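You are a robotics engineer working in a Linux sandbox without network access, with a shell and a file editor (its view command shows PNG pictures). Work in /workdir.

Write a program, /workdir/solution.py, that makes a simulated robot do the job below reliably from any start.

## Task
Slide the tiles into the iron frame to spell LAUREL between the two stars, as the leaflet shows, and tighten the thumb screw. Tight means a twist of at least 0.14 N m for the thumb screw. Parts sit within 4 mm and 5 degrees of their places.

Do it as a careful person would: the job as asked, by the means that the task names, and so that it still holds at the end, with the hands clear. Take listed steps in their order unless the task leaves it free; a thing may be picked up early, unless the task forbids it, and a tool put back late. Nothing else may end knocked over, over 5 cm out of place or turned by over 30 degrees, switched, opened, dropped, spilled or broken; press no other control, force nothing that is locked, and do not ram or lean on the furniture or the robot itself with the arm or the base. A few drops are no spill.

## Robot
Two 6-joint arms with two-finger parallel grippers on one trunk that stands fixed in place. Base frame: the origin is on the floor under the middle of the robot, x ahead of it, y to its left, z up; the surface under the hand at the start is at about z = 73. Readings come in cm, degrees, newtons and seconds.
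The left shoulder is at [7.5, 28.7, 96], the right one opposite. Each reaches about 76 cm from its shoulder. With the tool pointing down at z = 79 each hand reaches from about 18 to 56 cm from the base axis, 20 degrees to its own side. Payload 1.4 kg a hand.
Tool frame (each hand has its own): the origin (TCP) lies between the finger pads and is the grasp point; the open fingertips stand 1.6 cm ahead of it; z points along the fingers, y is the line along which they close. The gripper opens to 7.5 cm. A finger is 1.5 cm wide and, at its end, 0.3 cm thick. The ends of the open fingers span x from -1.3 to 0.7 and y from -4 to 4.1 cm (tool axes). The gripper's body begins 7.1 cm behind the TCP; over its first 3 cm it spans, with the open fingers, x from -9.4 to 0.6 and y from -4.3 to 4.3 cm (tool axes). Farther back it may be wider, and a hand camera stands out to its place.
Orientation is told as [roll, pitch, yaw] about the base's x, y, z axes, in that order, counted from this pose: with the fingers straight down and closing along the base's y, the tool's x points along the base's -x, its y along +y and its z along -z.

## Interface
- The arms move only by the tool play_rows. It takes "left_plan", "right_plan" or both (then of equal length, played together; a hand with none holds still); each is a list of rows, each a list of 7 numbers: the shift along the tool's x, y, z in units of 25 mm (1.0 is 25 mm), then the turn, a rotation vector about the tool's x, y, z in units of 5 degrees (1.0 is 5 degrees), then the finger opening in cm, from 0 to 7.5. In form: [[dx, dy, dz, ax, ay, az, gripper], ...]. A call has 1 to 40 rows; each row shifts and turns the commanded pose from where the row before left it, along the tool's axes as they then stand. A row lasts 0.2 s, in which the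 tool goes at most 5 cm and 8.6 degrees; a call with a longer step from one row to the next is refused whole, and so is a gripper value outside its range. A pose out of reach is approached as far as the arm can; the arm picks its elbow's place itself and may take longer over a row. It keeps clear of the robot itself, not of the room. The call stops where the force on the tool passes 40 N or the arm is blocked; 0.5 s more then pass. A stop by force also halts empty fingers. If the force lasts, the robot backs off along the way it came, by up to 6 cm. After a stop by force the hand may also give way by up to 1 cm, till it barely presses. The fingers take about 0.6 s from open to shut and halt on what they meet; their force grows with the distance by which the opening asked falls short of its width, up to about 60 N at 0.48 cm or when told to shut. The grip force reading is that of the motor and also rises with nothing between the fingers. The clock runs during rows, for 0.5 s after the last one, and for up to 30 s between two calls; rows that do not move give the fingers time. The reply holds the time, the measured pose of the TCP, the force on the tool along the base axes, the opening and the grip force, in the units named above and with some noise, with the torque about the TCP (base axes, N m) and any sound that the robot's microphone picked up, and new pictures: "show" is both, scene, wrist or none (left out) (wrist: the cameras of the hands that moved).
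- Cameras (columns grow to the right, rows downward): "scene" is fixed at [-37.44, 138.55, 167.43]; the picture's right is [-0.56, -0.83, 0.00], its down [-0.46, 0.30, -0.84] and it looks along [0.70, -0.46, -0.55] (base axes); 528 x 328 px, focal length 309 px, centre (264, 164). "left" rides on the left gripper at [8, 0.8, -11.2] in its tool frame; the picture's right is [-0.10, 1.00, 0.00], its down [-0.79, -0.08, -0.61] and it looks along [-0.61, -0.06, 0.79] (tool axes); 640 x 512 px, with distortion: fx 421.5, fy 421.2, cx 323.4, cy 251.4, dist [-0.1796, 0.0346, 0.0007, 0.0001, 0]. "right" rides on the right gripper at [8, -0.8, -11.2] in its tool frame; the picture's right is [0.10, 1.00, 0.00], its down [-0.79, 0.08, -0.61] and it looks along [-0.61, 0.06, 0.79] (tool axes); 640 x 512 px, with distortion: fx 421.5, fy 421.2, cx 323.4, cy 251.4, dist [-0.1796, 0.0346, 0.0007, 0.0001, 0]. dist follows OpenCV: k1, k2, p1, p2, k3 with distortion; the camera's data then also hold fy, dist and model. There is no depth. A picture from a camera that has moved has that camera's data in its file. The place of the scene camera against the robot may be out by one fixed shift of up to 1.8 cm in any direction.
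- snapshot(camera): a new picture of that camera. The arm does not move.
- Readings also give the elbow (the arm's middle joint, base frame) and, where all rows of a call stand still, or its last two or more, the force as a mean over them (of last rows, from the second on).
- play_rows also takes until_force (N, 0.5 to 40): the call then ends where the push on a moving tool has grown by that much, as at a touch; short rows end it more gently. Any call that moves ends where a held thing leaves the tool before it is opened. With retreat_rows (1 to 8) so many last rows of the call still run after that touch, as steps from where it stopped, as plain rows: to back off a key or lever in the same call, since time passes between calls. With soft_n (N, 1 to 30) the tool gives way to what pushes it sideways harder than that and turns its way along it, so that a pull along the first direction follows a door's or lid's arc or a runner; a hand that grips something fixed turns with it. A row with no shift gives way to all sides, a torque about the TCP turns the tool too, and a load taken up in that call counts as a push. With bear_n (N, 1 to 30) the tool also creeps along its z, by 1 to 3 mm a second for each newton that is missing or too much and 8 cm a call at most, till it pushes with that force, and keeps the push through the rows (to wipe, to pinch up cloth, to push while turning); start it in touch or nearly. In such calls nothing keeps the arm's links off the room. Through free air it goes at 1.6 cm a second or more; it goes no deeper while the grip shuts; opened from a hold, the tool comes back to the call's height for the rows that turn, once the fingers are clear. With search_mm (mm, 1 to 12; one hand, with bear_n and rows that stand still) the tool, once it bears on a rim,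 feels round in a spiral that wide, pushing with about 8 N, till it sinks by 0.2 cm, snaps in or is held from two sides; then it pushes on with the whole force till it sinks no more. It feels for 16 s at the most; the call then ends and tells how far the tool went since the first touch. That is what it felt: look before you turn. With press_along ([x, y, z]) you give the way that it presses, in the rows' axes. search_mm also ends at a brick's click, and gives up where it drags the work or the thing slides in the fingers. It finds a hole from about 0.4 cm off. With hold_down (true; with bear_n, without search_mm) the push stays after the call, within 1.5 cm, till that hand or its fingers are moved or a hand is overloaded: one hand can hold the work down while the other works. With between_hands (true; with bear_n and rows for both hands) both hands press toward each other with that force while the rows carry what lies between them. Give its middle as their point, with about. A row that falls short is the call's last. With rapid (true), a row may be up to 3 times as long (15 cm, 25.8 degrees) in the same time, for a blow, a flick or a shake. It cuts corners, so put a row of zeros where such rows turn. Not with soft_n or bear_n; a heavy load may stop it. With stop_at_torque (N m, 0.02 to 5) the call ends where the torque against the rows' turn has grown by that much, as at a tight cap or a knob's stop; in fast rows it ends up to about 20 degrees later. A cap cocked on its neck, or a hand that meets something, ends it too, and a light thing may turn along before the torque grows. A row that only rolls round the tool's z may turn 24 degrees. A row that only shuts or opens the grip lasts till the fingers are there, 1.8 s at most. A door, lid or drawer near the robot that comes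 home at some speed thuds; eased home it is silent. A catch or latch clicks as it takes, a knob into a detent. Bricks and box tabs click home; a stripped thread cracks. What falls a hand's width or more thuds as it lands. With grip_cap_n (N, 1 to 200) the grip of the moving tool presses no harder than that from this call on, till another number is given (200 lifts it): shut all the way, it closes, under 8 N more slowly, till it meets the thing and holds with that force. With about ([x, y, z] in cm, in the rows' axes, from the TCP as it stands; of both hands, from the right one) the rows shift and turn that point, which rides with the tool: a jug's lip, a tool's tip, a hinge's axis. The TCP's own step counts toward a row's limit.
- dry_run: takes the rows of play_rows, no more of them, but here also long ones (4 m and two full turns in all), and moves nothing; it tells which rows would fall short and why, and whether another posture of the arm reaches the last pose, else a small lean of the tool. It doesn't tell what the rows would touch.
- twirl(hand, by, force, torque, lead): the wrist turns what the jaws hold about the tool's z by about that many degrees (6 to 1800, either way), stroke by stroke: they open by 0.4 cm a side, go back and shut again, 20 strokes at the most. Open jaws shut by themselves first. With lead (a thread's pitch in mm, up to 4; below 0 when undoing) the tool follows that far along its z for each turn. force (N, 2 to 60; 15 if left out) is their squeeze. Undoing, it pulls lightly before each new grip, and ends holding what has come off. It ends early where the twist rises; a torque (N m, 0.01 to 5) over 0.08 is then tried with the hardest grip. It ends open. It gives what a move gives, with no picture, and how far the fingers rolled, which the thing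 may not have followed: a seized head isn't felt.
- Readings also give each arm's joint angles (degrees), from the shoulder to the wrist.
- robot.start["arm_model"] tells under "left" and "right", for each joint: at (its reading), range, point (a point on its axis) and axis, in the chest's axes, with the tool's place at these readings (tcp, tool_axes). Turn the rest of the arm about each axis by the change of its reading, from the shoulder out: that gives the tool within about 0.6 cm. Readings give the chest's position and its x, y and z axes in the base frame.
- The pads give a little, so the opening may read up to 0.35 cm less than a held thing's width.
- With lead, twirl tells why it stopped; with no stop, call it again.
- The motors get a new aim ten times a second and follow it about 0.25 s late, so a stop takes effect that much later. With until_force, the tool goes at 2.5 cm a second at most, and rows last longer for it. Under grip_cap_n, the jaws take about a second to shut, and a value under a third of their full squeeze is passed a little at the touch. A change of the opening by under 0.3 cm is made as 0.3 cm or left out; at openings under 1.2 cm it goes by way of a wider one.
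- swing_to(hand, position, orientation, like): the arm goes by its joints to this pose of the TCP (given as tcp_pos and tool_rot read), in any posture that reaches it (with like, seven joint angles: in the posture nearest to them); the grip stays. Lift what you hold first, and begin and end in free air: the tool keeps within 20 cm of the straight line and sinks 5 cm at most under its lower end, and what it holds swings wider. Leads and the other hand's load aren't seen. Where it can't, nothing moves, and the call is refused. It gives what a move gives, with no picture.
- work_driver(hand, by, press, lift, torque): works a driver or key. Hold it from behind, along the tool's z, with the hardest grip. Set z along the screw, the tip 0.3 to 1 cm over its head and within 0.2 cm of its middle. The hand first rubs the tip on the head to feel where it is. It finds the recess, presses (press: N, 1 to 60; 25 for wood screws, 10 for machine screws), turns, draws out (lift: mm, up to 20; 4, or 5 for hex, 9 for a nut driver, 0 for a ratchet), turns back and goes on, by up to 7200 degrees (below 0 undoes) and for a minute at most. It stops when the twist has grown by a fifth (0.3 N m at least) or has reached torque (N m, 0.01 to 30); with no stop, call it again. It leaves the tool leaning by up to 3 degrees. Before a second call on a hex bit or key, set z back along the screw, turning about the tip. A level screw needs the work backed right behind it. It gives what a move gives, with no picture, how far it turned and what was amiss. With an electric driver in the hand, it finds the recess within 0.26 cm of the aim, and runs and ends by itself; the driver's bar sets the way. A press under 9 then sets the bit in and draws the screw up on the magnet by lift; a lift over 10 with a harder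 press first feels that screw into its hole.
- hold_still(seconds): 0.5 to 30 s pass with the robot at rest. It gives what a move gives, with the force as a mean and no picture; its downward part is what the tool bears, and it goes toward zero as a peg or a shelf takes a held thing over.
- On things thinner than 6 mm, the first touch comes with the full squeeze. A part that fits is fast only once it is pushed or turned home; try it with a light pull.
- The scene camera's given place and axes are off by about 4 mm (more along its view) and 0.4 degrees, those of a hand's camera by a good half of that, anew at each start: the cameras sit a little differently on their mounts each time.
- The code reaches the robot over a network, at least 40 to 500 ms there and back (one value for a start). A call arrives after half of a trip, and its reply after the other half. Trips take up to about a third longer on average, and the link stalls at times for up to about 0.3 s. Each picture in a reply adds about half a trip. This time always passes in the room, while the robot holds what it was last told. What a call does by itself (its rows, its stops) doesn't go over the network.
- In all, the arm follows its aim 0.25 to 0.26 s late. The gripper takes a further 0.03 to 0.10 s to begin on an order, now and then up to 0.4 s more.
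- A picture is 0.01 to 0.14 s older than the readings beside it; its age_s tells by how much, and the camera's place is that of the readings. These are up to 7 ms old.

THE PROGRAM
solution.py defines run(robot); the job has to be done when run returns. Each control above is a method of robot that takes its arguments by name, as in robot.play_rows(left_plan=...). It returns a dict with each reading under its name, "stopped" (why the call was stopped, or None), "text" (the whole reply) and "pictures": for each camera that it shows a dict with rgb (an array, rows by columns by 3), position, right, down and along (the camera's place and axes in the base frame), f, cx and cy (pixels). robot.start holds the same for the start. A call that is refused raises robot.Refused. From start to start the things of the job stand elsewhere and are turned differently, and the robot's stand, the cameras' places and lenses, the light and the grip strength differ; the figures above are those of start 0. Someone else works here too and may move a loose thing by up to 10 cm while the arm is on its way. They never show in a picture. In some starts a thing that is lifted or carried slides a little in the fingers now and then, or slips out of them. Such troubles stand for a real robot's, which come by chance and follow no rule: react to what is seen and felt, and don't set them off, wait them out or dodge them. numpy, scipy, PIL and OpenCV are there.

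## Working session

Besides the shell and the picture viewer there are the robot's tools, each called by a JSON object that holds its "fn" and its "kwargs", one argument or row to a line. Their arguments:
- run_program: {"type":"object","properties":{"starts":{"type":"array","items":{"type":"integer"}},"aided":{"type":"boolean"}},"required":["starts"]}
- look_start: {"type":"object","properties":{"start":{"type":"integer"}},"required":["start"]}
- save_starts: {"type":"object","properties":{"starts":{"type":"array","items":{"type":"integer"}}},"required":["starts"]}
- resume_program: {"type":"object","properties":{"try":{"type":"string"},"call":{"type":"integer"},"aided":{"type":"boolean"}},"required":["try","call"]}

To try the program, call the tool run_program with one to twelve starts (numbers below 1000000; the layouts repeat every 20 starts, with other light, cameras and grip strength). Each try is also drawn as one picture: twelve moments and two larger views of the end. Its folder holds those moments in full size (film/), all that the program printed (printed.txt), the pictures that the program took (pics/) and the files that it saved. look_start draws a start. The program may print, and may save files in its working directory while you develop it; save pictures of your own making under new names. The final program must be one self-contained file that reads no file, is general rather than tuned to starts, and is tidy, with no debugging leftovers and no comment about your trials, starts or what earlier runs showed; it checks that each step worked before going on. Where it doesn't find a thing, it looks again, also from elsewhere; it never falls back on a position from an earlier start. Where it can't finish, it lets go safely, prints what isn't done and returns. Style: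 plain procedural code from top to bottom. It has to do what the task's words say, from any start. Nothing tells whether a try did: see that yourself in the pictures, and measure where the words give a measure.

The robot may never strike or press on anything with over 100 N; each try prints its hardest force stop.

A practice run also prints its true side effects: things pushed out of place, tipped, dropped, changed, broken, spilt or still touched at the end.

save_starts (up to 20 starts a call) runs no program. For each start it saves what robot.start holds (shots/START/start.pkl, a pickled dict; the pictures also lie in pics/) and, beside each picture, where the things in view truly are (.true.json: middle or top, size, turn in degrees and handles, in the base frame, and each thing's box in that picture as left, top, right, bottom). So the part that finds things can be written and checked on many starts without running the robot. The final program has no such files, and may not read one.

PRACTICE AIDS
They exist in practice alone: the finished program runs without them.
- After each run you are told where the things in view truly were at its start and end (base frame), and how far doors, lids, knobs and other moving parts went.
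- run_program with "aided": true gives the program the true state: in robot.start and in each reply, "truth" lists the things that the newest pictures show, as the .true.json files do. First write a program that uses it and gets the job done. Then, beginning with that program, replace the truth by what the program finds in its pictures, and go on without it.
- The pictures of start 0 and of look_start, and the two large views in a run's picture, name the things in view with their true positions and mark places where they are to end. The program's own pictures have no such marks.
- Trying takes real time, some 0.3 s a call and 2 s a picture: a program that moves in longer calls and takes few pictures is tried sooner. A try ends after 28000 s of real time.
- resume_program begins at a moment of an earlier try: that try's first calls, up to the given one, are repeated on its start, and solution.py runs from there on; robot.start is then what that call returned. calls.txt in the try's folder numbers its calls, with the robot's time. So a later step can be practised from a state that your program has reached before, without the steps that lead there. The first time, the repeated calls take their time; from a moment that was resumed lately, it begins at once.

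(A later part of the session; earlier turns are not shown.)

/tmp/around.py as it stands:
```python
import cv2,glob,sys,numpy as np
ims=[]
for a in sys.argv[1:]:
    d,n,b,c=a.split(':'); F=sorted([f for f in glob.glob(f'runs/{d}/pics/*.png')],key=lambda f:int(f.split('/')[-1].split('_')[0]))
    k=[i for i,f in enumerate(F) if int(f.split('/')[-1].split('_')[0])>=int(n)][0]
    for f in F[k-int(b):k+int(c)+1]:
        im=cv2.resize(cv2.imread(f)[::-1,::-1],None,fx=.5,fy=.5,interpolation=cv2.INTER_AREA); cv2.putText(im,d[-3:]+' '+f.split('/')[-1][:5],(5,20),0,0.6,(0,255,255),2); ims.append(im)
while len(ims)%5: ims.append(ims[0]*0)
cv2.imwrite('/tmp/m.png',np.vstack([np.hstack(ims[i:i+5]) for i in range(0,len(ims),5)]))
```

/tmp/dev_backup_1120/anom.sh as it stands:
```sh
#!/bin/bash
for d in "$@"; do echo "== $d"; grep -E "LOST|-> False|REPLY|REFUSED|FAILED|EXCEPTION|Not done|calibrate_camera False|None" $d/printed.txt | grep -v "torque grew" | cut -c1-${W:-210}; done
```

```bash
cd /workdir; for s in 200 203 222; do echo == $s; cat runs/050_start$s/printed.txt | tail -20; done; cat dev/build.sh; cat dev/anom.sh
```

```text
== 200
Done: the tiles are in the frame and the thumb screw is tight.
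== 203
Done: the tiles are in the frame and the thumb screw is tight.
== 222
Done: the tiles are in the frame and the thumb screw is tight.
#!/bin/bash
# build.sh [extra files]  -> solution.py
cd /workdir/dev
{ cat p1_head.py; echo; cat p2_arm.py; echo; echo; cat p3_vision.py p4_job.py p5_screw.py p6_run.py; for f in "$@"; do cat $f; done; } > ../solution.py
python -c "import ast,sys; ast.parse(open('/workdir/solution.py').read())" && wc -l ../solution.py
#!/bin/bash
for d in "$@"; do echo "== $d"; cat $d/log.txt $d/printed.txt | grep -E "LOST|sink_tip -> False|screw -> False|REPLY|REFUSED|FAILED|EXCEPTION|Not done|calibrate_camera False|hover_over.*None|y None|pick_tile.*None|seat_tile.*None|grip_screw None|site tip None" | grep -v -E "torque grew|as much as was asked" | cut -c1-${W:-130}; done
```

```bash
cd /workdir; python /tmp/around.py 050_start203:326:6:3 050_start222:316:6:3; cat dev/p5_screw.py
```

```text
# ---------------------------------------------------------------- the thumb screw

def bearing(arm, place):
    """The direction from the shoulder to this place, in degrees."""
    x, y, _ = place - arm["chest"] - arm["model"]["point"][0]
    return np.degrees(np.arctan2(y, x))


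def hand_on(place, yaw, lean, depth=0.4):
    """The hand's pose with a screw head at this place between its fingertips."""
    return chain(at(*place, pitch=-lean, yaw=yaw), at(-0.5, 0, -depth))


def screw_angles(screw):
    """By how many degrees a screw, given in the hand's axes, leans forward and sideways."""
    x, y, z = screw[1][:, 2]
    return np.degrees(np.arctan2(x, z)), np.degrees(np.arcsin(y))


def fit_to_set(held):
    lean, askew = screw_angles(held)
    return -13 < lean - SCREW_LEAN < 8 and abs(askew) < 10


def cheapest_pose(job, place, cost):
    """Of the hand's poses on a screw head at this place that are free and in reach, the one of least cost."""
    arm = job["right"]
    ahead = bearing(arm, place)
    poses = [(hand_on(place, ahead + aside, lean), aside)
             for aside in range(-120, 121, 6) for lean in range(-36, 49, 4)]
    for pose, _ in sorted(poses, key=lambda choice: cost(choice[0]) + 0.05 * abs(choice[1])):
        x, _, z = body_corners(pose).T
        over_work = x > job["frame"][0][0] - 9
        if (z > np.where(over_work, WORK_TOP, TABLE + 1.8)).all() and in_reach(arm, pose, backed_off(pose)):
            return pose
    raise Stuck("the thumb screw lies out of reach")


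def plan_screw_grasp(job, screw):
    """A grasp across the head: fit for setting the screw, or else for laying it down nearer to that."""
    def cost(pose):
        held = seen_from(pose, screw)
        lean, askew = screw_angles(held)
        regrasp = 20 + max(0, abs(lean - 6) - 90) + 0.1 * abs(tilt_of(pose[1]) - 15)
        tips = [seen_from(job["frame"], chain(pose, at(0.5, side * SCREW_OPENING / 2)))[0] for side in (-1, 1)]
        on_frame = any(abs(x) < 5 and -0.8 < y < CHANNEL_LENGTH + 1.3 and z < 0.6 for x, y, z in tips)
        return (abs(lean - SCREW_LEAN) if fit_to_set(held) else regrasp) + 3 * abs(askew) + 100 * on_frame
    return cheapest_pose(job, screw[0], cost)


def study_screw(job, arm):
    """The screw's pose from close pictures taken from several sides, or None."""
    place, screw, votes = job["screw"][0], None, np.zeros(len(SCREW_POSES))
    arm["grip"] = WIDE
    for aside in (50, -50, 0):
        above = np.r_[place[:2], max(place[2], TABLE + 2.5)]
        poses = [backed_off(hand_on(above, bearing(arm, place) + aside, lean), 4.5) for lean in (35, 20, 5)]
        pose = next((pose for pose in poses if in_reach(arm, pose)), None)
        if pose:
            travel(arm, pose, CLEAR)
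            screw = find_screw(look(arm), place, votes) or screw
            if screw is None:
                return None
            place = screw[0]
    return at(*place) if screw and tilt_of(screw[1]) < 12 else screw


def grip_screw(arm, screw, grasp):
    """Bring the open fingers by sight to this grasp on the screw and shut them. Gives the screw's pose, or None."""
    for _ in range(4):
        seen = fit_screw(look(arm), screw, 24, 2.0)
        if seen:
            screw, grasp = (seen[0], screw[1]), shifted(grasp, seen[0] - screw[0])
        if np.abs(arm["pose"][0] - grasp[0]).max() < 0.25:
            break
        move(arm, grasp, pace=1.0, touching=True)
    set_grip(arm, 0, grip_cap_n=SCREW_SQUEEZE)
    return screw if abs(arm["width"] - SCREW_WIDTH) < 0.6 else None


def pick_screw(job, arm, screw):
    """Take the screw by its head and lift it. Gives its pose in the hand, or None."""
    grasp = plan_screw_grasp(job, screw)
    arm["grip"] = SCREW_OPENING
    travel(arm, backed_off(grasp, 3), CLEAR)
    screw = grip_screw(arm, screw, grasp)
    if screw is None:
        return None
    held = seen_from(arm["pose"], screw)
    held = at(*held[0] * [1, 0, 1], pitch=screw_angles(held)[0])
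    rise(arm, max(2.0, CARRY + 0.7 - arm["pose"][0][2]))
    if arm["width"] < 1:
        return None
    screw = fit_screw(look(arm), chain(arm["pose"], held), 16, 8.0, held=True)
    return seen_from(arm["pose"], screw) if screw else held


def lay_screw_down(job, arm, held):
    """Lay the held screw on the free table, as nearly as may be on rim and tip with its top facing away."""
    x, y = job["frame"][0][0] - 13.5, -22
    facing = angles(yaw=bearing(arm, np.array([x, y, TABLE])))[:, 0]

    def cost(pose):
        R = pose[1] @ held[1]
        return abs(tilt_of(R) - SCREW_REST) + 10 * (1 - unit(R[:, 2] * [1, 1, 0] + 1e-9) @ facing)

    R = cheapest_pose(job, np.array([x, y, TABLE + 1.3]), cost)[1] @ held[1]
    job["screw"] = np.array([x, y, TABLE - (np.vstack(screw_parts()) @ R[2]).min()]), R
    goal = chain(job["screw"], undo(held))
    if travel(arm, shifted(goal, 1.2 * UP), CARRY, pace=2.0):
        move(arm, shifted(goal, -0.3 * UP), pace=0.5, touching=True)


def hole_of(arm, site):
    """The hole's pose, with x away from the shoulder."""
    place = chain(site["star"], site["hole"])[0]
    return at(*place, yaw=bearing(arm, place))


def over_hole(arm, site, place):
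    """The hand's pose with the screw upright and its tip at this place from the hole."""
    return chain(hole_of(arm, site), at(*place), at(z=SCREW_LENGTH), undo(site["held"]))


def measure_site(arm, site):
    """Bring the poses of held screw, last star and hole up to date. Gives the tip's place from the hole, or None."""
    view = look(arm)
    screw = fit_screw(view, chain(arm["pose"], site["held"]), 16, 8.0, held=True)
    if screw is None:
        return None
    site["held"], tip = seen_from(arm["pose"], screw), chain(screw, at(z=-SCREW_LENGTH))
    for part in screw_parts():
        hide(view, screw, part, 1)
    star, share, count = fit(view, site["star"], star_shape, 30, 1.0)
    if share < 0.7 or count < 55:
        return None
    site["star"] = at(*star[0], yaw=angles_of(star[1])[2])
    if seen_from(hole_of(arm, site), tip)[0][1] < -0.5:
        hole = find_hole(view, chain(site["star"], site["hole"]))
        site["hole"] = seen_from(site["star"], hole) if hole else site["hole"]
    return seen_from(hole_of(arm, site), tip)[0]


def sink_tip(arm, site):
    """Steer the tip onto the slant on which the shoulder alone lowers it into the hole, and lower it.

    True once it has sunk in without tilting.
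    """
    axes, lean, lowerings = hole_of(arm, site)[1], screw_angles(site["held"])[0], 0
    slant = axes.T @ forward(arm, arm["q"])[1][:3, 1]
    slant /= slant[2]
    for _ in range(14):
        tip = measure_site(arm, site)
        if tip is None or abs(screw_angles(site["held"])[0] - lean) > 3.5:
            return False
        if tip[2] < -0.06 and np.hypot(*tip[:2]) < 0.5:
            return True
        miss = [-0.07, 0.05, 0] + slant * tip[2] - tip
        if lowerings > 3 or miss.min() < -0.25:
            return False
        if miss.max() < (0.2 if lowerings else 0.09):
            lowerings += tip[2] < 0.5
            nudge(arm, axes @ slant * -0.25)
        else:
            nudge(arm, axes @ (miss + slant * (0.45 - tip[2])) * 0.65)
    return False


def start_screw(job, arm, held):
    """Set the held screw into its hole and turn it until the thread has taken. True if that went well."""
    last = home_of(len(SIGN) - 1)
    site = dict(held=held, star=chain(job["frame"], at(0, last, TILE_THICKNESS)),
                hole=at(*HOLE - [0, last, TILE_THICKNESS]))
    aloft, hover = (-1.0, -1.4, 1.9), (-0.3, -0.7, 1.1)
    if not travel(arm, over_hole(arm, site, aloft), CARRY, pace=2.0):
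        return False
    for _ in range(8):
        if measure_site(arm, site) is None or not fit_to_set(site["held"]):
            return False
        move(arm, over_hole(arm, site, aloft), over_hole(arm, site, hover), pace=0.6)
        if sink_tip(arm, site):
            down = (FLIP @ arm["pose"][1].T @ -UP).tolist()
            spin(arm, chain(arm["pose"], site["held"])[0], 90, step=4, bear_n=4, press_along=down)
            reset_aim(arm)
            job["screw"] = at(*chain(arm["pose"], site["held"])[0])
            return abs(arm["width"] - SCREW_WIDTH) < 0.3
        if not move(arm, shifted(arm["pose"], 1.2 * UP), over_hole(arm, site, aloft), pace=0.6, touching=True):
            return False
    return False


def twist_reading(arm):
    return arm["reply"][arm["hand"] + "_torque"][2]


def wind_home(arm, screw, friction):
    """Turn the gripped screw on by up to 30 degrees, in small steps till it stops firmly. Gives the twist it bore."""
    twists = []
    while len(twists) < 15 and max(twists, default=0) < FIRM_TWIST:
        spin(arm, screw[0], 2, step=1)
        twists.append(twist_reading(arm) - friction)
    return np.mean(twists[-4:])


def tighten_screw(job, arm, screw):
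    """Turn the screw that stands in its hole, stroke by stroke, until it is tight. True if it got so."""
    ahead = bearing(arm, screw[0])
    yaws = [ahead + aside for aside in range(90, -121, -10) if in_reach(arm, hand_on(screw[0], ahead + aside, 10))]
    if len(yaws) < 7:
        raise Stuck("the screw hole is out of reach")
    stroke, friction, twist = yaws[0] - yaws[-1] - 30, [0.05], 0.0
    arm["grip"] = SCREW_OPENING
    travel(arm, backed_off(hand_on(screw[0], yaws[0], 10), 2.5), CARRY + 1, pace=2.0)
    for _ in range(round(SCREW_TURNS * 360 / stroke)):
        screw = grip_screw(arm, screw, hand_on(screw[0], yaws[0], 10, 0.1))
        if screw is None:
            return False
        if twist < TWIST / 2 and spin(arm, screw[0], stroke, stop_at_torque=0.15):
            friction.append(twist_reading(arm))
        else:
            twist = wind_home(arm, screw, np.clip(np.median(friction), 0, 0.1))
            if twist > TWIST:
                return True
        set_grip(arm, SCREW_OPENING)
        spin(arm, screw[0], angles_of(arm["pose"][1])[2] - yaws[0], step=8)
    if twist > TWIST / 2:
        raise Stuck("the fingers slip on the thumb screw")
    job["spins_free"] = True
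    return False


def fasten_screw(job):
    """One go at the thumb screw, from wherever it is. True once it is tight."""
    search(job, "the thumb screw", lambda: job["screw"], near=job["right"]["pose"])
    arm = take_arm(job, "right")
    screw = study_screw(job, arm)
    job["screw"] = None
    if screw is None:
        return False
    if tilt_of(screw[1]) < 15 and apart(screw, chain(job["frame"], at(*HOLE))) < 1.2 and not job["spins_free"]:
        job["screw"] = screw
    else:
        job["spins_free"] = False
        held = pick_screw(job, arm, screw)
        ready = held and fit_to_set(held)
        if not (ready and start_screw(job, arm, held)):
            still_held = held and arm["width"] > 1
            if still_held:
                lay_screw_down(job, arm, held)
            let_go(arm)
            if ready and still_held:
                push_home(job, len(SIGN) - 1, home_of(len(SIGN) - 1), in_sight=False)
            return False
        let_go(arm)
    tight = tighten_screw(job, arm, job["screw"])
    let_go(arm)
    return tight
```

View /tmp/m.png

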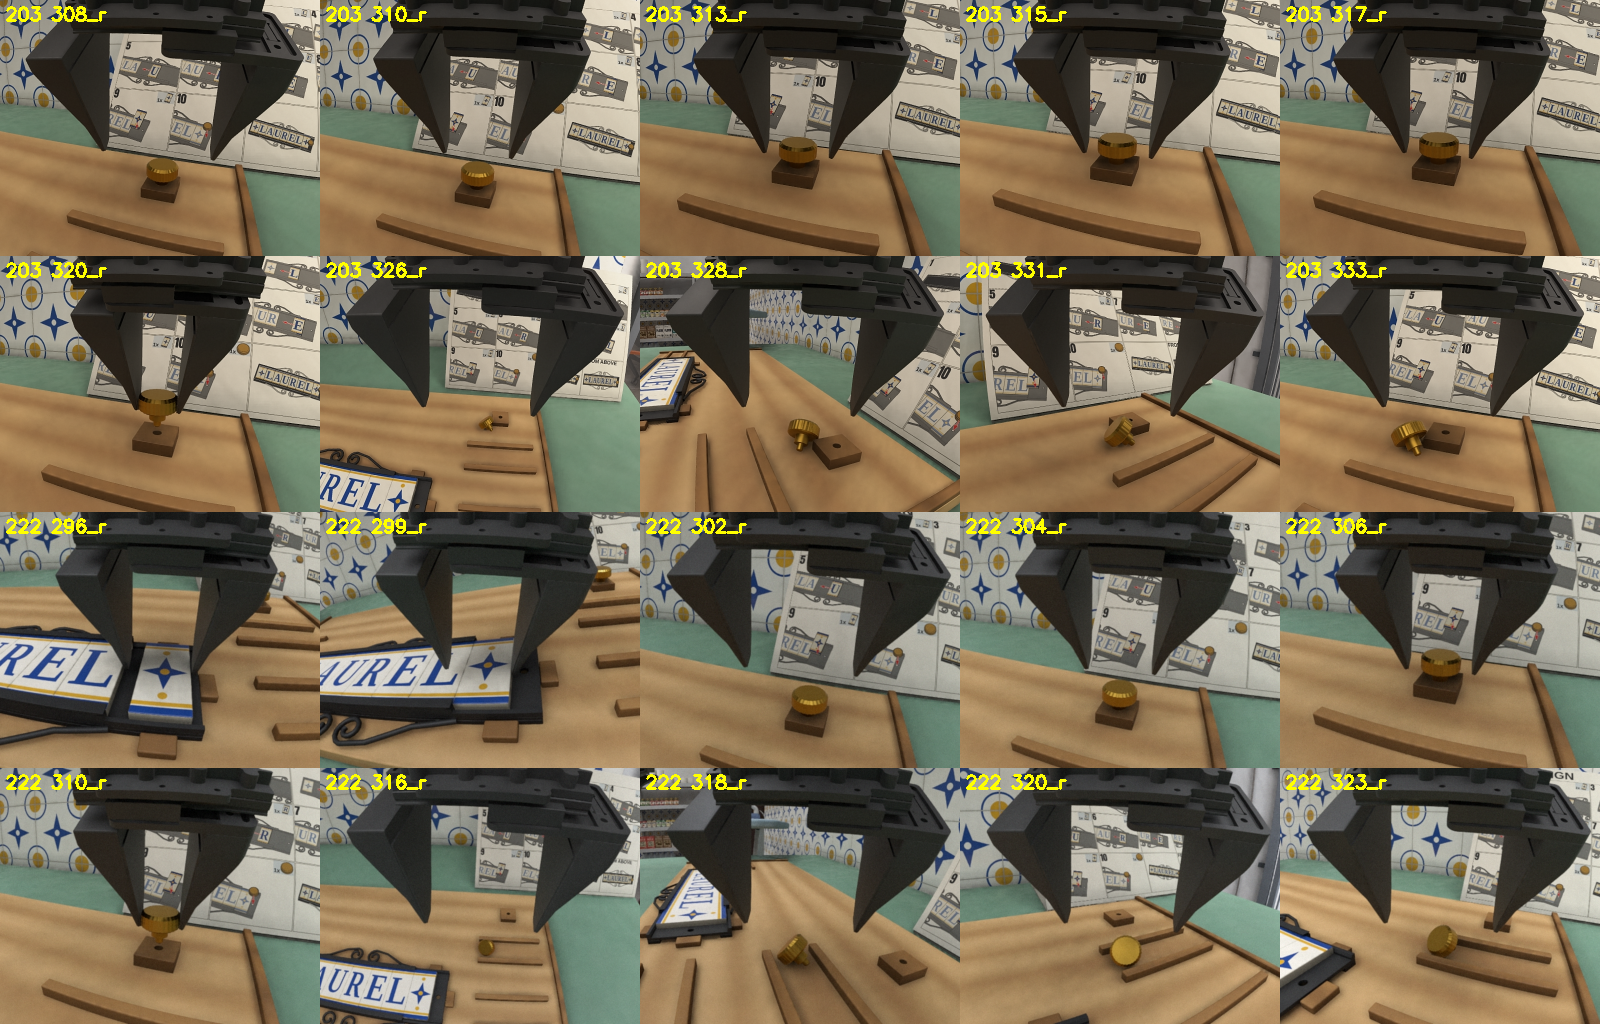

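```bash
cd /workdir; ls runs/050_start200/pics/*.png | sed 's/.*\///' | sed 's/_.*//' | tr '\n' ' '; echo; sed -n '295,330p' runs/050_start200/calls.txt | cut -c1-200; echo ...; tail -40 runs/050_start200/calls.txt | cut -c1-200
```

```text
000 000 000 004 007 010 014 018 021 025 035 037 041 044 046 049 053 057 061 065 069 073 079 081 085 087 089 093 097 100 104 108 113 115 118 121 123 126 130 133 137 142 144 146 149 159 161 164 167 169 172 176 179 182 185 187 190 192 194 198 201 204 208 210 213 215 217 221 224 227 232 234 236 239 248 251 254 256 258 261 265 269 271 274 282 284 287 289 292 295 298 301 303 305 307 311 313 315 317 319 321 323 325 327 329 331 333 336 338 340 342 344 346 348 350 352 354 356 358 360 362 364 366 369 371 373 375 377 379 381 383 385 387 389 391 393 395 397 400 402 404 406 408 410 412 414 416 418 420 422 424 426 428 430 432 435 437 439 441 443 445 447 449 451 453 455 457 459 461 463 465 467 469 477 480 483 485 488 490 492 495 497 499 501 503 505 507 509 511 513 515 517 520 522 524 526 528 530 532 534 536 538 540 542 544 546 548 550 552 554 556 558 560 563 565 567 569 571 573 575 577 579 581 583 585 587 589 591 593 595 597 599 601 603 611 613 618 620 626 628 633 635 640 642 648 650 655 657 662 664 666 668 
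295 613.9 s play_rows
296 614.3 s snapshot
297 615.6 s play_rows
298 616.0 s snapshot
299 617.4 s play_rows
300 617.8 s snapshot
301 619.2 s play_rows
302 619.6 s snapshot
303 623.2 s play_rows
304 623.6 s snapshot
305 626.3 s play_rows
306 626.8 s snapshot
307 628.2 s play_rows
308 628.6 s snapshot
309 630.0 s play_rows
310 630.3 s snapshot
311 631.7 s play_rows
312 632.1 s snapshot
313 633.5 s play_rows
314 633.9 s snapshot
315 635.4 s play_rows
316 635.7 s snapshot
317 637.0 s play_rows
318 637.5 s snapshot
319 638.8 s play_rows
320 639.3 s snapshot
321 640.6 s play_rows
322 641.0 s snapshot
323 644.6 s play_rows
324 645.0 s snapshot
325 647.8 s play_rows
326 648.2 s snapshot
327 649.8 s play_rows
328 650.2 s snapshot
329 651.6 s play_rows
330 652.0 s snapshot
...
588 1025.1 s play_rows
589 1031.8 s play_rows
590 1033.5 s play_rows
591 1038.8 s play_rows
592 1039.2 s snapshot
593 1041.1 s play_rows
594 1041.5 s snapshot
595 1043.6 s play_rows
596 1050.7 s play_rows
597 1052.4 s play_rows
598 1057.7 s play_rows
599 1058.2 s snapshot
600 1059.9 s play_rows
601 1060.2 s snapshot
602 1062.5 s play_rows
603 1069.3 s play_rows
604 1071.0 s play_rows
605 1076.2 s play_rows
606 1076.7 s snapshot
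607 1078.2 s play_rows
608 1078.7 s snapshot
609 1080.3 s play_rows
610 1080.6 s snapshot
611 1082.2 s play_rows
612 1082.6 s snapshot
613 1084.7 s play_rows
614 1091.2 s play_rows
615 1092.3 s swing_to
616 1093.6 s play_rows
617 1094.8 s play_rows
618 1096.2 s play_rows
619 1097.6 s play_rows
620 1098.8 s play_rows
621 1100.1 s play_rows
622 1101.4 s play_rows
623 1102.7 s play_rows
624 1104.0 s play_rows
625 1105.7 s play_rows
626 1107.6 s play_rows
627 1111.9 s play_rows
```

```bash
cd /workdir; cat dev/p6_run.py; cat dev/tail.py; cat dev/resume.py
```

```text
# ---------------------------------------------------------------- the job

def prepare(job):
    for hand in ("left", "right"):
        park(job[hand])
        calibrate_camera(job[hand])
    search(job, "the frame", lambda: job["frame"] and job["left"]["levelled"] and job["right"]["levelled"])


def withdraw(arm):
    try:
        if arm["grip"] == 0:
            set_down(arm)
        park(arm)
    except arm["robot"].Refused as refusal:
        print(f"The {arm['hand']} hand cannot withdraw: {refusal}")


def run(robot):
    job = dict(left=new_arm(robot, "left"), right=new_arm(robot, "right"),
               tiles=[], frame=None, screw=None, placed=0, spins_free=False)
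    try:
        prepare(job)
        for letter in SIGN:
            if not any(insert_tile(job, letter) for _ in range(14)):
                raise Stuck(f"the {letter} tile does not go in")
            job["placed"] += 1
        if not any(fasten_screw(job) for _ in range(24)):
            raise Stuck("the thumb screw does not go in")
        print("Done: the tiles are in the frame and the thumb screw is tight.")
    except (Stuck, robot.Refused) as trouble:
        print(f"Not done: {trouble}. {job['placed']} of {len(SIGN)} tiles are in, and the thumb screw is not tight.")
    withdraw(job["right"])
    withdraw(job["left"])


# ================================================================ development harness
import pickle as _pickle, time as _time, sys as _sys, traceback as _tb
np.set_printoptions(precision=2, suppress=True, linewidth=200)
_LOG = dict(views=[], n=0, t=0, truth=None)
def _f(pose): return 'None' if not pose else '(%.2f %.2f %.2f | %.1f %.1f %.1f)' % (*pose[0], *angles_of(pose[1]))
def _say(*a):
    with open('log.txt', 'a') as f: print('[%d %.0fs]' % (_LOG['n'], _LOG['t']), *a, file=f)
class _Proxy:
    def __init__(s, r): s._r = r; s.start = r.start; s.Refused = r.Refused
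    def __getattr__(s, name):
        def call(**k):
            _LOG['n'] += 1
            if _LOG['n'] > _LOG.get('limit', 9999): raise KeyError('limit')
            try: r = getattr(s._r, name)(**k)
            except s.Refused as e:
                _say('REFUSED', name, e); raise
            _LOG['t'] = r.get('t', _LOG['t']); _LOG['last'] = r
            _LOG.setdefault('calls', []).append((_LOG['n'], name, k, {a: b for a, b in r.items() if a != 'pictures'}))
            if r.get('truth'): _LOG['truth'] = r['truth']
            extra = [l for l in r['text'].split('\n') if not l.startswith(('left_', 'right_', 'chest', 't:', 'truth', 'pictures', 'right joints', 'left joints', 'stopped'))]
            if r.get('stopped') or 'out of reach' in r['text'] or name in ('twirl',) or any('sound' in l or 'heard' in l for l in extra) or _LOG['n'] < 0: _say('REPLY', name, r.get('stopped'), ' / '.join(extra)[:500])
            return r
        return call
_look = look
def look(arm):
    v = _look(arm)
    _LOG['views'].append(dict(n=_LOG['n'], hand=arm['hand'], pose=arm['pose'], tint=arm['tint'], mount=arm['mount'], width=arm['width'], by=_sys._getframe(1).f_code.co_name,
        lens={k: x for k, x in _LOG['last']['pictures'][arm['hand']].items() if k != 'rgb'}, truth=_LOG['truth'], frame=_LOG.get('job', {}).get('frame'), fits=[]))
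    return v
_fit = fit
def fit(view, guess, shape, search=10, slack=5.0):
    r = _fit(view, guess, shape, search, slack)
    if _LOG['views']: _LOG['views'][-1]['fits'].append((shape.__name__, guess, search, slack, r))
    return r
def _trace(name, show):
    f = globals()[name]
    def g(*a, **k):
        r = f(*a, **k)
        t = show(r, *a, **k)
        if t: _say(name, t)
        return r
    globals()[name] = g
def _rel(p): return _f(seen_from(_LOG['job']['frame'], p)) if p else 'None'
def _lastfit(): 
    f = _LOG['views'][-1]['fits']; return ' '.join('%s:%.2f/%d' % (x[0][0], x[4][1], x[4][2]) for x in f[-4:])
def _mt(r, view, letter, guess):
    arm = _LOG['job'][_LOG['views'][-1]['hand']]
    return '%s %s hand-in-tile %s in-frame %s w %.2f F %s %s' % (_LOG['views'][-1]['by'], letter, _f(r and seen_from(r, arm['pose'])), _rel(r), arm['width'], arm['reply'][arm['hand'] + '_wrist_force'], _lastfit())
_trace('measure_tile', _mt)
_trace('measure_frame', lambda r, job, view, tile: None if r else 'FAILED ' + _lastfit())
_trace('measure_channel', lambda r, view, frame, letter, low, expected, high: '%s y %s exp %.2f tip %s frame %s %s' % (_LOG['views'][-1]['hand'], r[1] and round(r[1], 2), expected, pushing_tip(_LOG['job'][_LOG['views'][-1]['hand']], r[0]), _f(r[0]), _lastfit()))
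_trace('calibrate_camera', lambda r, arm: '%s %s %s' % (r, arm['mount'][0], arm['tint']))
_trace('scan', lambda r, job, arm: '%s bend %s tiles %s frame %s screw %s' % (arm['hand'], np.degrees(turn_of(arm['bend'])), ' '.join('%s(%.1f %.1f %.1f %.0f)' % (l, *p[0], angles_of(p[1])[2]) for l, p in job['tiles']), _f(job['frame']), job['screw'] and job['screw'][0]))
_trace('insert_tile', lambda r, job, letter: '%s -> %s' % (letter, r))
def tr(name='thumb screw'):
    return ' '.join('T%s t%s y%s' % (t['centre'], t['tilt'], t['yaw']) for t in (_LOG['truth'] or []) if t['name'] == name)
def _ax(s): return 'None' if not s else '%s tilt %.0f head %.0f' % (s[0], tilt_of(s[1]), np.degrees(np.arctan2(s[1][1, 2], s[1][0, 2])))
_trace('measure_site', lambda r, arm, site: 'tip %s held %s hole %s Fz %s %s %s' % (r, _f(site['held']), site['hole'][0][:2], arm['reply']['right_wrist_force'][2], _lastfit(), tr()))
_trace('find_screw', lambda r, view, near, votes=0.0: '%s %s %s %s' % (_ax(r), '' if np.isscalar(votes) else ' '.join('%s:%.2f' % (SCREW_POSES[i][:2], votes[i]) for i in np.argsort(-votes)[:4]), _lastfit(), tr()))
_trace('fit_screw', lambda r, view, guess, search, slack, held=False: _LOG['views'][-1]['by'] not in ('measure_site', 'scan', 'study_screw') and '%s %s in hand %s w %.2f %s %s' % (_LOG['views'][-1]['by'], _ax(r), r and '%s %s' % (seen_from(_LOG['job']['right']['pose'], r)[0], np.round(screw_angles(seen_from(_LOG['job']['right']['pose'], r)))), _LOG['job']['right']['width'], _lastfit(), tr()))
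_trace('cheapest_pose', lambda r, job, place, cost: '%s cost %.0f' % (_f(r), cost(r)))
_trace('grip_screw', lambda r, arm, screw, grasp: 'w %.2f grip %s' % (arm['width'], arm['reply']['right_grip_force']))
_trace('spin', lambda r, arm, point, by, step=6, **k: '%.0f %s yaw %.0f torque %s F %s %s' % (by, r, angles_of(arm['pose'][1])[2], arm['reply']['right_torque'], arm['reply']['right_wrist_force'], tr()))
for _n in ('wind_home', 'sink_tip', 'start_screw', 'tighten_screw', 'fasten_screw'): _trace(_n, lambda r, *a: '-> %s' % r)
_fasten = fasten_screw
def fasten_screw(job):
    if not _LOG.get('saved'):
        _LOG['saved'] = 1; _say('SAVED')
        _pickle.dump({k: ({a: b for a, b in v.items() if a != 'robot'} if k in ('left', 'right') else v) for k, v in job.items()}, open('job.pkl', 'wb'))
    return _fasten(job)
_lost = lost_tile
def lost_tile(job, arm, letter):
    _say('LOST', letter, 'w', arm['width']); return _lost(job, arm, letter)
_LOG['moves'] = []
_move = move
def move(arm, *poses, **k):
    q0, lag = arm['q'], arm['lag'].copy()
    r = _move(arm, *poses, **k)
    qt = inverse(arm, tcp_for(arm, poses[-1]), arm['q'])[0]; qc = inverse(arm, arm['aim'], arm['q'])[0]
    _LOG['moves'].append(dict(n=_LOG['n'], hand=arm['hand'], by=_sys._getframe(1).f_code.co_name, q0=q0, qt=qt, qc=qc, q=arm['q'], lag=lag, k=k, goal=poses[-1], pose=arm['pose'], F=arm['reply'][arm['hand'] + '_wrist_force'], done=r))
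    return r
_prepare = prepare
def prepare(job):
    _LOG['job'] = job; return _prepare(job)
_run = run
def run(robot):
    try:
        (globals().get('experiment') or _run)(_Proxy(robot))
    except KeyError as e:
        print('KeyError', e, '' if 'limit' in str(e) else _tb.format_exc())
    except Exception:
        print('EXCEPTION', _tb.format_exc())
    _say('END')
    _pickle.dump(_LOG['moves'], open('moves.pkl', 'wb'))
    _pickle.dump(_LOG['calls'], open('calls.pkl', 'wb'))
    _pickle.dump(_LOG['views'], open('views.pkl', 'wb'))
def resumed(robot, run):
    job = _pickle.load(open('/workdir/runs/%s/job.pkl' % run, 'rb'))
    for h in ('left', 'right'):
        job[h].setdefault('tint', np.array({'0': [1.04, 1, .96], '1': [1.02, 1, .98], '12': [1.07, 1.02, .91]}.get(run.split('start')[1], [1, 1, 1]))); job[h]['robot'] = robot; job[h]['adrift'] = False; take_readings(job[h], robot.start)
    _LOG['job'] = job
    return job
def say_text(r):
    print('   ', ' / '.join(l for l in r['text'].split('\n') if not l.startswith(('left_', 'chest', 'truth', 'pictures', 'right_elbow', 'right_joint', 'right joints')))[:700])
def save(job, **more):
    _pickle.dump({k: ({a: b for a, b in v.items() if a != 'robot'} if k in ('left', 'right') else v) for k, v in dict(job, **more).items()}, open('job.pkl', 'wb'))
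```

```bash
cd /workdir; cat > /tmp/pick.py <<'E'
import cv2,glob,sys,numpy as np
d=sys.argv[1]; ims=[]
for n in sys.argv[2:]:
    f=glob.glob(f'runs/{d}/pics/{int(n):03d}_*.png')[0]
    im=cv2.imread(f)[::-1,::-1][180:436,160:480].copy(); cv2.putText(im,f.split('/')[-1][:5],(5,20),0,0.6,(0,255,255),2); ims.append(im)
while len(ims)%5: ims.append(ims[0]*0)
cv2.imwrite('/tmp/m.png',np.vstack([np.hstack(ims[i:i+5]) for i in range(0,len(ims),5)]))
E
python /tmp/pick.py 050_start200 307 311 317 325 333 344 364 381 397 432 465 469 477 480 488 497 517 560 601 603
```

```text
(no output)
```

View /tmp/m.png

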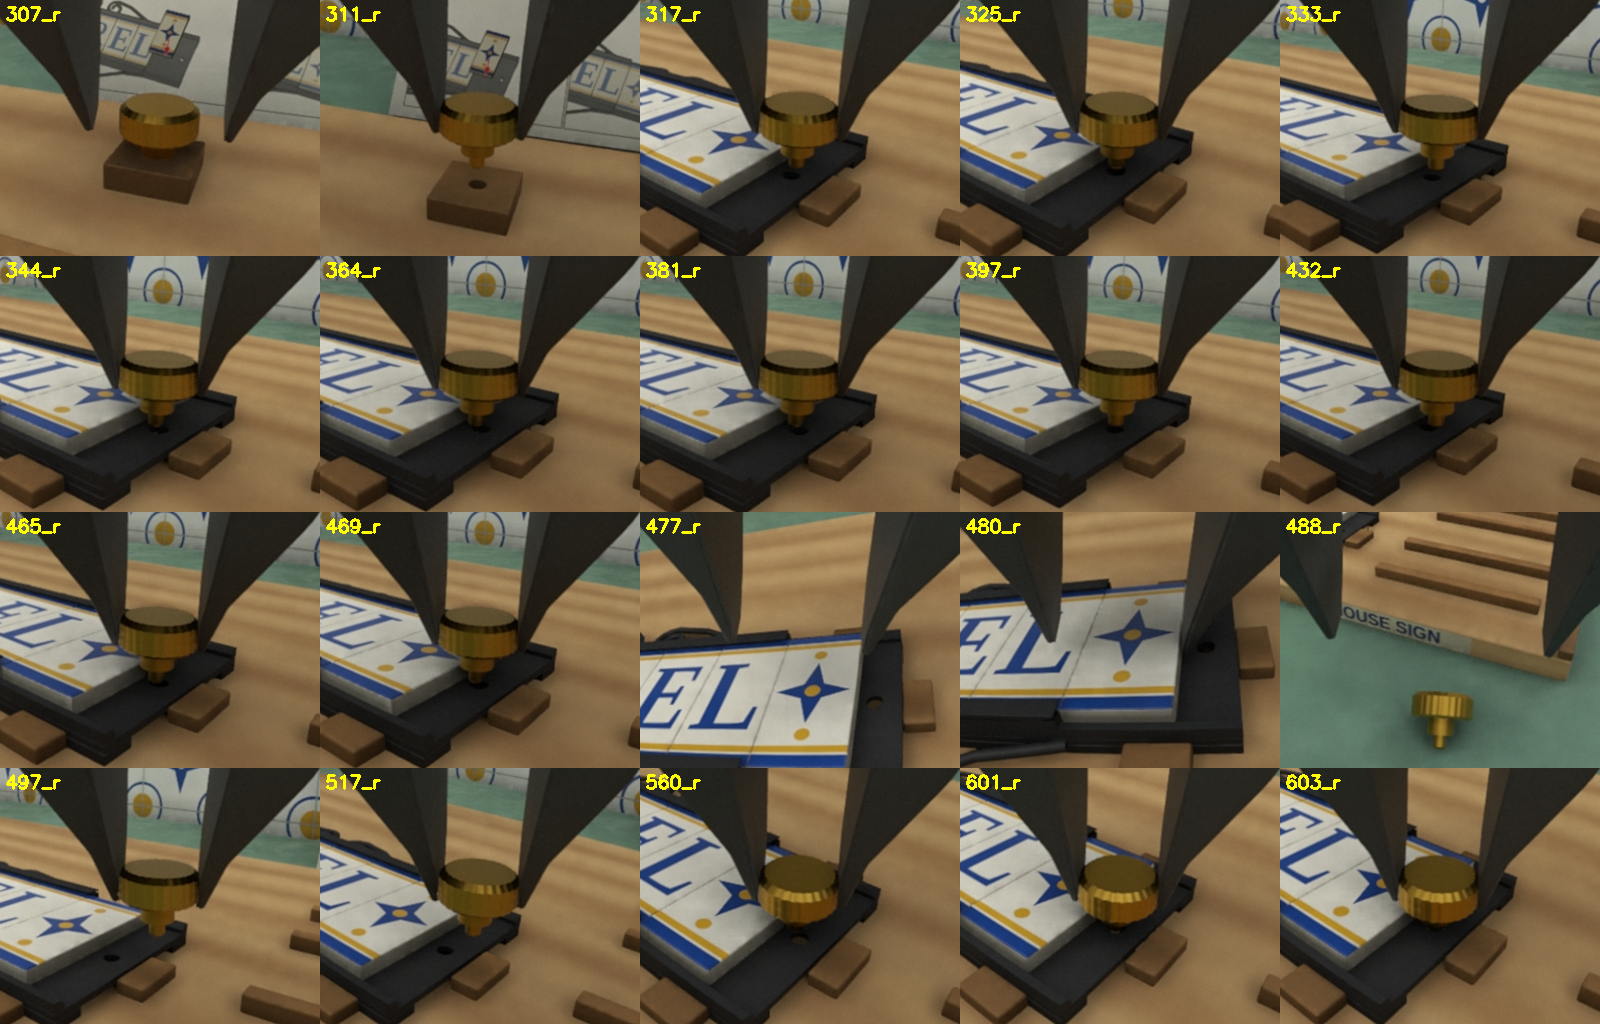

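```bash
cd /workdir; for s in 203 222; do echo == $s; tail -18 runs/050_start$s/calls.txt | tr '\n' ';'; echo; done; grep -n "^TWIST\|^FIRM_TWIST\|TWIST =" solution.py; sed -n '/^def spin/,/^def /p' solution.py
```

```text
== 203
388 770.2 s play_rows;389 775.3 s play_rows;390 775.5 s snapshot;391 777.4 s play_rows;392 784.0 s play_rows;393 784.9 s swing_to;394 785.9 s play_rows;395 787.0 s play_rows;396 788.1 s play_rows;397 789.2 s play_rows;398 790.3 s play_rows;399 791.4 s play_rows;400 792.5 s play_rows;401 793.6 s play_rows;402 794.7 s play_rows;403 796.2 s play_rows;404 797.9 s play_rows;405 802.0 s play_rows;
== 222
364 815.4 s play_rows;365 820.6 s play_rows;366 821.0 s snapshot;367 823.0 s play_rows;368 823.4 s snapshot;369 825.7 s play_rows;370 834.7 s play_rows;371 835.9 s swing_to;372 837.1 s play_rows;373 838.5 s play_rows;374 839.8 s play_rows;375 841.1 s play_rows;376 842.7 s play_rows;377 844.1 s play_rows;378 845.4 s play_rows;379 847.2 s play_rows;380 849.1 s play_rows;381 853.6 s play_rows;
66:TWIST, FIRM_TWIST = 0.17, 0.3           # N m on top of the wrist's friction: tight with a margin, and no more needed
def spin(arm, point, by, step=6, **options):
    """Turn the hand clockwise about the vertical through this point."""
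    count, down = int(np.ceil(abs(by) / step)), FLIP @ arm["pose"][1].T @ -UP
    about = FINGERTIP + FLIP @ arm["pose"][1].T @ (point - arm["pose"][0])
    arm["aim"] = chain(arm["aim"], (about, turn(down * np.radians(by))), at(*-about))
    return play(arm, [[0, 0, 0, *(down * by / count / 5), arm["grip"]]] * count, about=about.tolist(), **options)


def rows_to(arm, tcp):
```

```bash
cd /workdir; cat > solution.py <<'E'
def run(robot):
    r = robot.start
    print("at the last turning step: torque", r["right_torque"], "width", r["right_width"])
    print([t for t in r.get("truth", []) if "screw" in t["name"]])
    r = robot.play_rows(right_plan=[[0, 0, 0, 0, 0, 0, 4.0]] * 5)
    print("fingers open: torque", r["right_torque"], "width", r["right_width"])
    r = robot.play_rows(right_plan=[[0, 0, -0.5, 0, 0, 0, 4.0]] * 4, show="wrist")
E
```

```text
(no output)
```

{"fn": "resume_program", "kwargs": {
  "try": "050_start222",
  "call": 378,
  "aided": true
}}

```text
start 222: the program ran to its end; ended at 850 s after 2 calls; force stops 0; side effects: none; picture: runs/051_start222/film.png
truly, at the start (base frame, cm): star tile middle [56.1, 27.5, 75.6], turned -88.0 degrees; letter l tile middle [45.4, -15.5, 75.6], turned -93.0 degrees; letter a tile middle [56.1, -22.5, 75.6], turned -89.0 degrees; letter u tile middle [45.4, 34.5, 75.6], turned 88.0 degrees; letter r tile middle [56.1, -15.5, 75.6], turned -92.0 degrees; letter e tile middle [45.4, -22.5, 75.6], turned -87.0 degrees; letter l tile middle [56.1, 34.5, 75.6], turned 91.0 degrees; star tile middle [45.4, 27.5, 75.6], turned -91.0 degrees; thumb screw middle [64.4, -19.0, 76.1], turned -90.0 degrees; iron frame middle [46.9, 6.0, 75.3], turned -90.0 degrees; tile work board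 middle [55.4, 6.0, 74.2], turned -90.0 degrees
truly, at the end (base frame, cm): star tile middle [46.9, 19.0, 75.5], turned -90.0 degrees; letter l tile middle [46.9, 15.5, 75.5], turned -90.0 degrees; letter a tile middle [46.9, 12.0, 75.5], turned -90.0 degrees; letter u tile middle [46.9, 8.5, 75.5], turned -90.0 degrees; letter r tile middle [46.9, 5.0, 75.5], turned -90.0 degrees; letter e tile middle [46.9, 1.5, 75.5], turned -90.0 degrees; letter l tile middle [46.9, -2.0, 75.5], turned -90.0 degrees; star tile middle [46.9, -5.5, 75.5], turned -90.0 degrees; thumb screw middle [46.9, -8.1, 75.8], turned 170.0 degrees; iron frame middle [46.9, 6.0, 75.3], turned -90.0 degrees; tile work board middle [55.4, 6.0, 74.2], turned -90.0 degrees; house sign leaflet middle [83.8, -32.7, 86.3], turned -90.0 degrees
at the last turning step: torque [0.17, -0.18, 0.36] width 2.66
[{'name': 'thumb screw', 'centre': [46.9, -8.1, 75.8], 'size': [2.8, 2.8, 2.4], 'yaw': 170.0, 'tilt': 0, 'foot_top_z': [74.6, 77.1]}]
fingers open: torque [-0.02, -0.01, 0.01] width 3.96
```

{"fn": "resume_program", "kwargs": {
  "try": "050_start203",
  "call": 402,
  "aided": true
}}

```text
start 203: the program ran to its end; ended at 798 s after 2 calls; force stops 0; side effects: none; picture: runs/052_start203/film.png
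truly, at the start (base frame, cm): star tile middle [56.1, 27.5, 75.6], turned -88.0 degrees; letter l tile middle [45.4, -15.5, 75.6], turned -93.0 degrees; letter a tile middle [56.1, -22.5, 75.6], turned -89.0 degrees; letter u tile middle [45.4, 34.5, 75.6], turned 88.0 degrees; letter r tile middle [56.1, -15.5, 75.6], turned -92.0 degrees; letter e tile middle [45.4, -22.5, 75.6], turned -87.0 degrees; letter l tile middle [56.1, 34.5, 75.6], turned 91.0 degrees; star tile middle [45.4, 27.5, 75.6], turned -91.0 degrees; thumb screw middle [64.4, -19.0, 76.1], turned -90.0 degrees; iron frame middle [46.9, 6.0, 75.3], turned -90.0 degrees; tile work board middle [55.4, 6.0, 74.2], turned -90.0 degrees
truly, at the end (base frame, cm): star tile middle [46.9, 19.0, 75.5], turned -90.0 degrees; letter l tile middle [46.9, 15.5, 75.5], turned -90.0 degrees; letter a tile middle [46.9, 12.0, 75.5], turned -90.0 degrees; letter u tile middle [46.9, 8.5, 75.5], turned -90.0 degrees; letter r tile middle [46.8, 5.0, 75.5], turned -90.0 degrees; letter e tile middle [46.8, 1.5, 75.5], turned -90.0 degrees; letter l tile middle [46.9, -2.0, 75.5], turned -90.0 degrees; star tile middle [46.8, -5.7, 75.5], turned -90.0 degrees; thumb screw middle [46.8, -8.1, 75.8], turned -53.0 degrees; iron frame middle [46.9, 6.0, 75.3], turned -90.0 degrees; tile work board middle [55.4, 6.0, 74.2], turned -90.0 degrees; house sign leaflet middle [83.6, -27.7, 86.3], turned -92.0 degrees
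at the last turning step: torque [0.06, -0.03, 0.39] width 2.67
[{'name': 'thumb screw', 'centre': [46.8, -8.1, 75.8], 'size': [2.8, 2.8, 2.4], 'yaw': -53.0, 'tilt': 0, 'foot_top_z': [74.6, 77.0]}]
fingers open: torque [0.02, 0.02, 0.02] width 3.96
```

```bash
cd /workdir; cp /tmp/solution_050.py solution.py; md5sum solution.py; ls runs | tail -4
```

```text
5600067f3005e616a6da023c5397ad50  solution.py
050_start235
050_start241
051_start222
052_start203
```

```bash
cd /workdir; cmp solution.py runs/050_start200/solution.py && echo "same as the tried version"; python -c "import ast;ast.parse(open('solution.py').read());print('parses')"; grep -n -i -E "open\(|pickle|truth|imwrite|imread|debug|trial|start [0-9]|earlier run|^import|^from|print\(" solution.py; sed -n 1,30p solution.py
```

```text
same as the tried version
parses
12:import cv2
13:import numpy as np
14:from scipy.spatial.transform import Rotation
1391:        print(f"The {arm['hand']} hand cannot withdraw: {refusal}")
1405:        print("Done: the tiles are in the frame and the thumb screw is tight.")
1407:        print(f"Not done: {trouble}. {job['placed']} of {len(SIGN)} tiles are in, and the thumb screw is not tight.")
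"""Slide the tiles of the house sign into the iron frame and tighten the thumb screw.

Lengths are in cm. A pose is (place, axes) in the base frame. The readings are some degrees off,
so each close move is steered by the hand camera, which sees fingers and work in one picture.

Own axes of the things:
  hand   origin between the lowest corners of the fingertips, z up the fingers, x away from the camera
  tile   origin in the middle of its face, z out of the face, x toward the top of the letter
  frame  origin on its floor in the middle of the open end, z up, y along the channel
  screw  origin in the middle of its head, z away from its tip
"""
import cv2
import numpy as np
from scipy.spatial.transform import Rotation

SIGN = "*LAUREL*"
TABLE = 73.0
WORK_TOP = TABLE + 4.2                  # nothing on the work board stands higher
TILE_LENGTH, TILE_WIDTH, TILE_THICKNESS = 7.5, 3.5, 0.7
STRIPE_X = 3.485                        # from the middle of a tile to the blue stripe at either end
CHANNEL_LENGTH = 29.85
BAY_LENGTH = 5.4                        # the part of the channel that has no lips
HOLE = np.array([0.0, 1.11, 0.0])
SCREW_RIMS = (((1.15, 2.4), (1.335, 2.2), (1.335, 1.28)),  # head, collar and thread as (radius, height)
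              ((0.55, 1.28), (0.55, 0.5)), ((0.28, 0.5), (0.28, 0.0)))
SCREW_LENGTH, SCREW_WIDTH = 1.75, 2.67  # from its tip to the middle of its head, and across the head
SCREW_TURNS = 7                         # more than it takes to bring it home
SCREW_REST = 51                         # its tilt when it lies on rim and tip
SCREW_POSES = [(tilt, yaw, bonus)       # the bonus favours those in which it needs nothing to lean on
               for tilt, step, bonus in ((0, 360, 0.2), (25, 24, 0), (SCREW_REST, 15, 0.1), (70, 18, 0),
```

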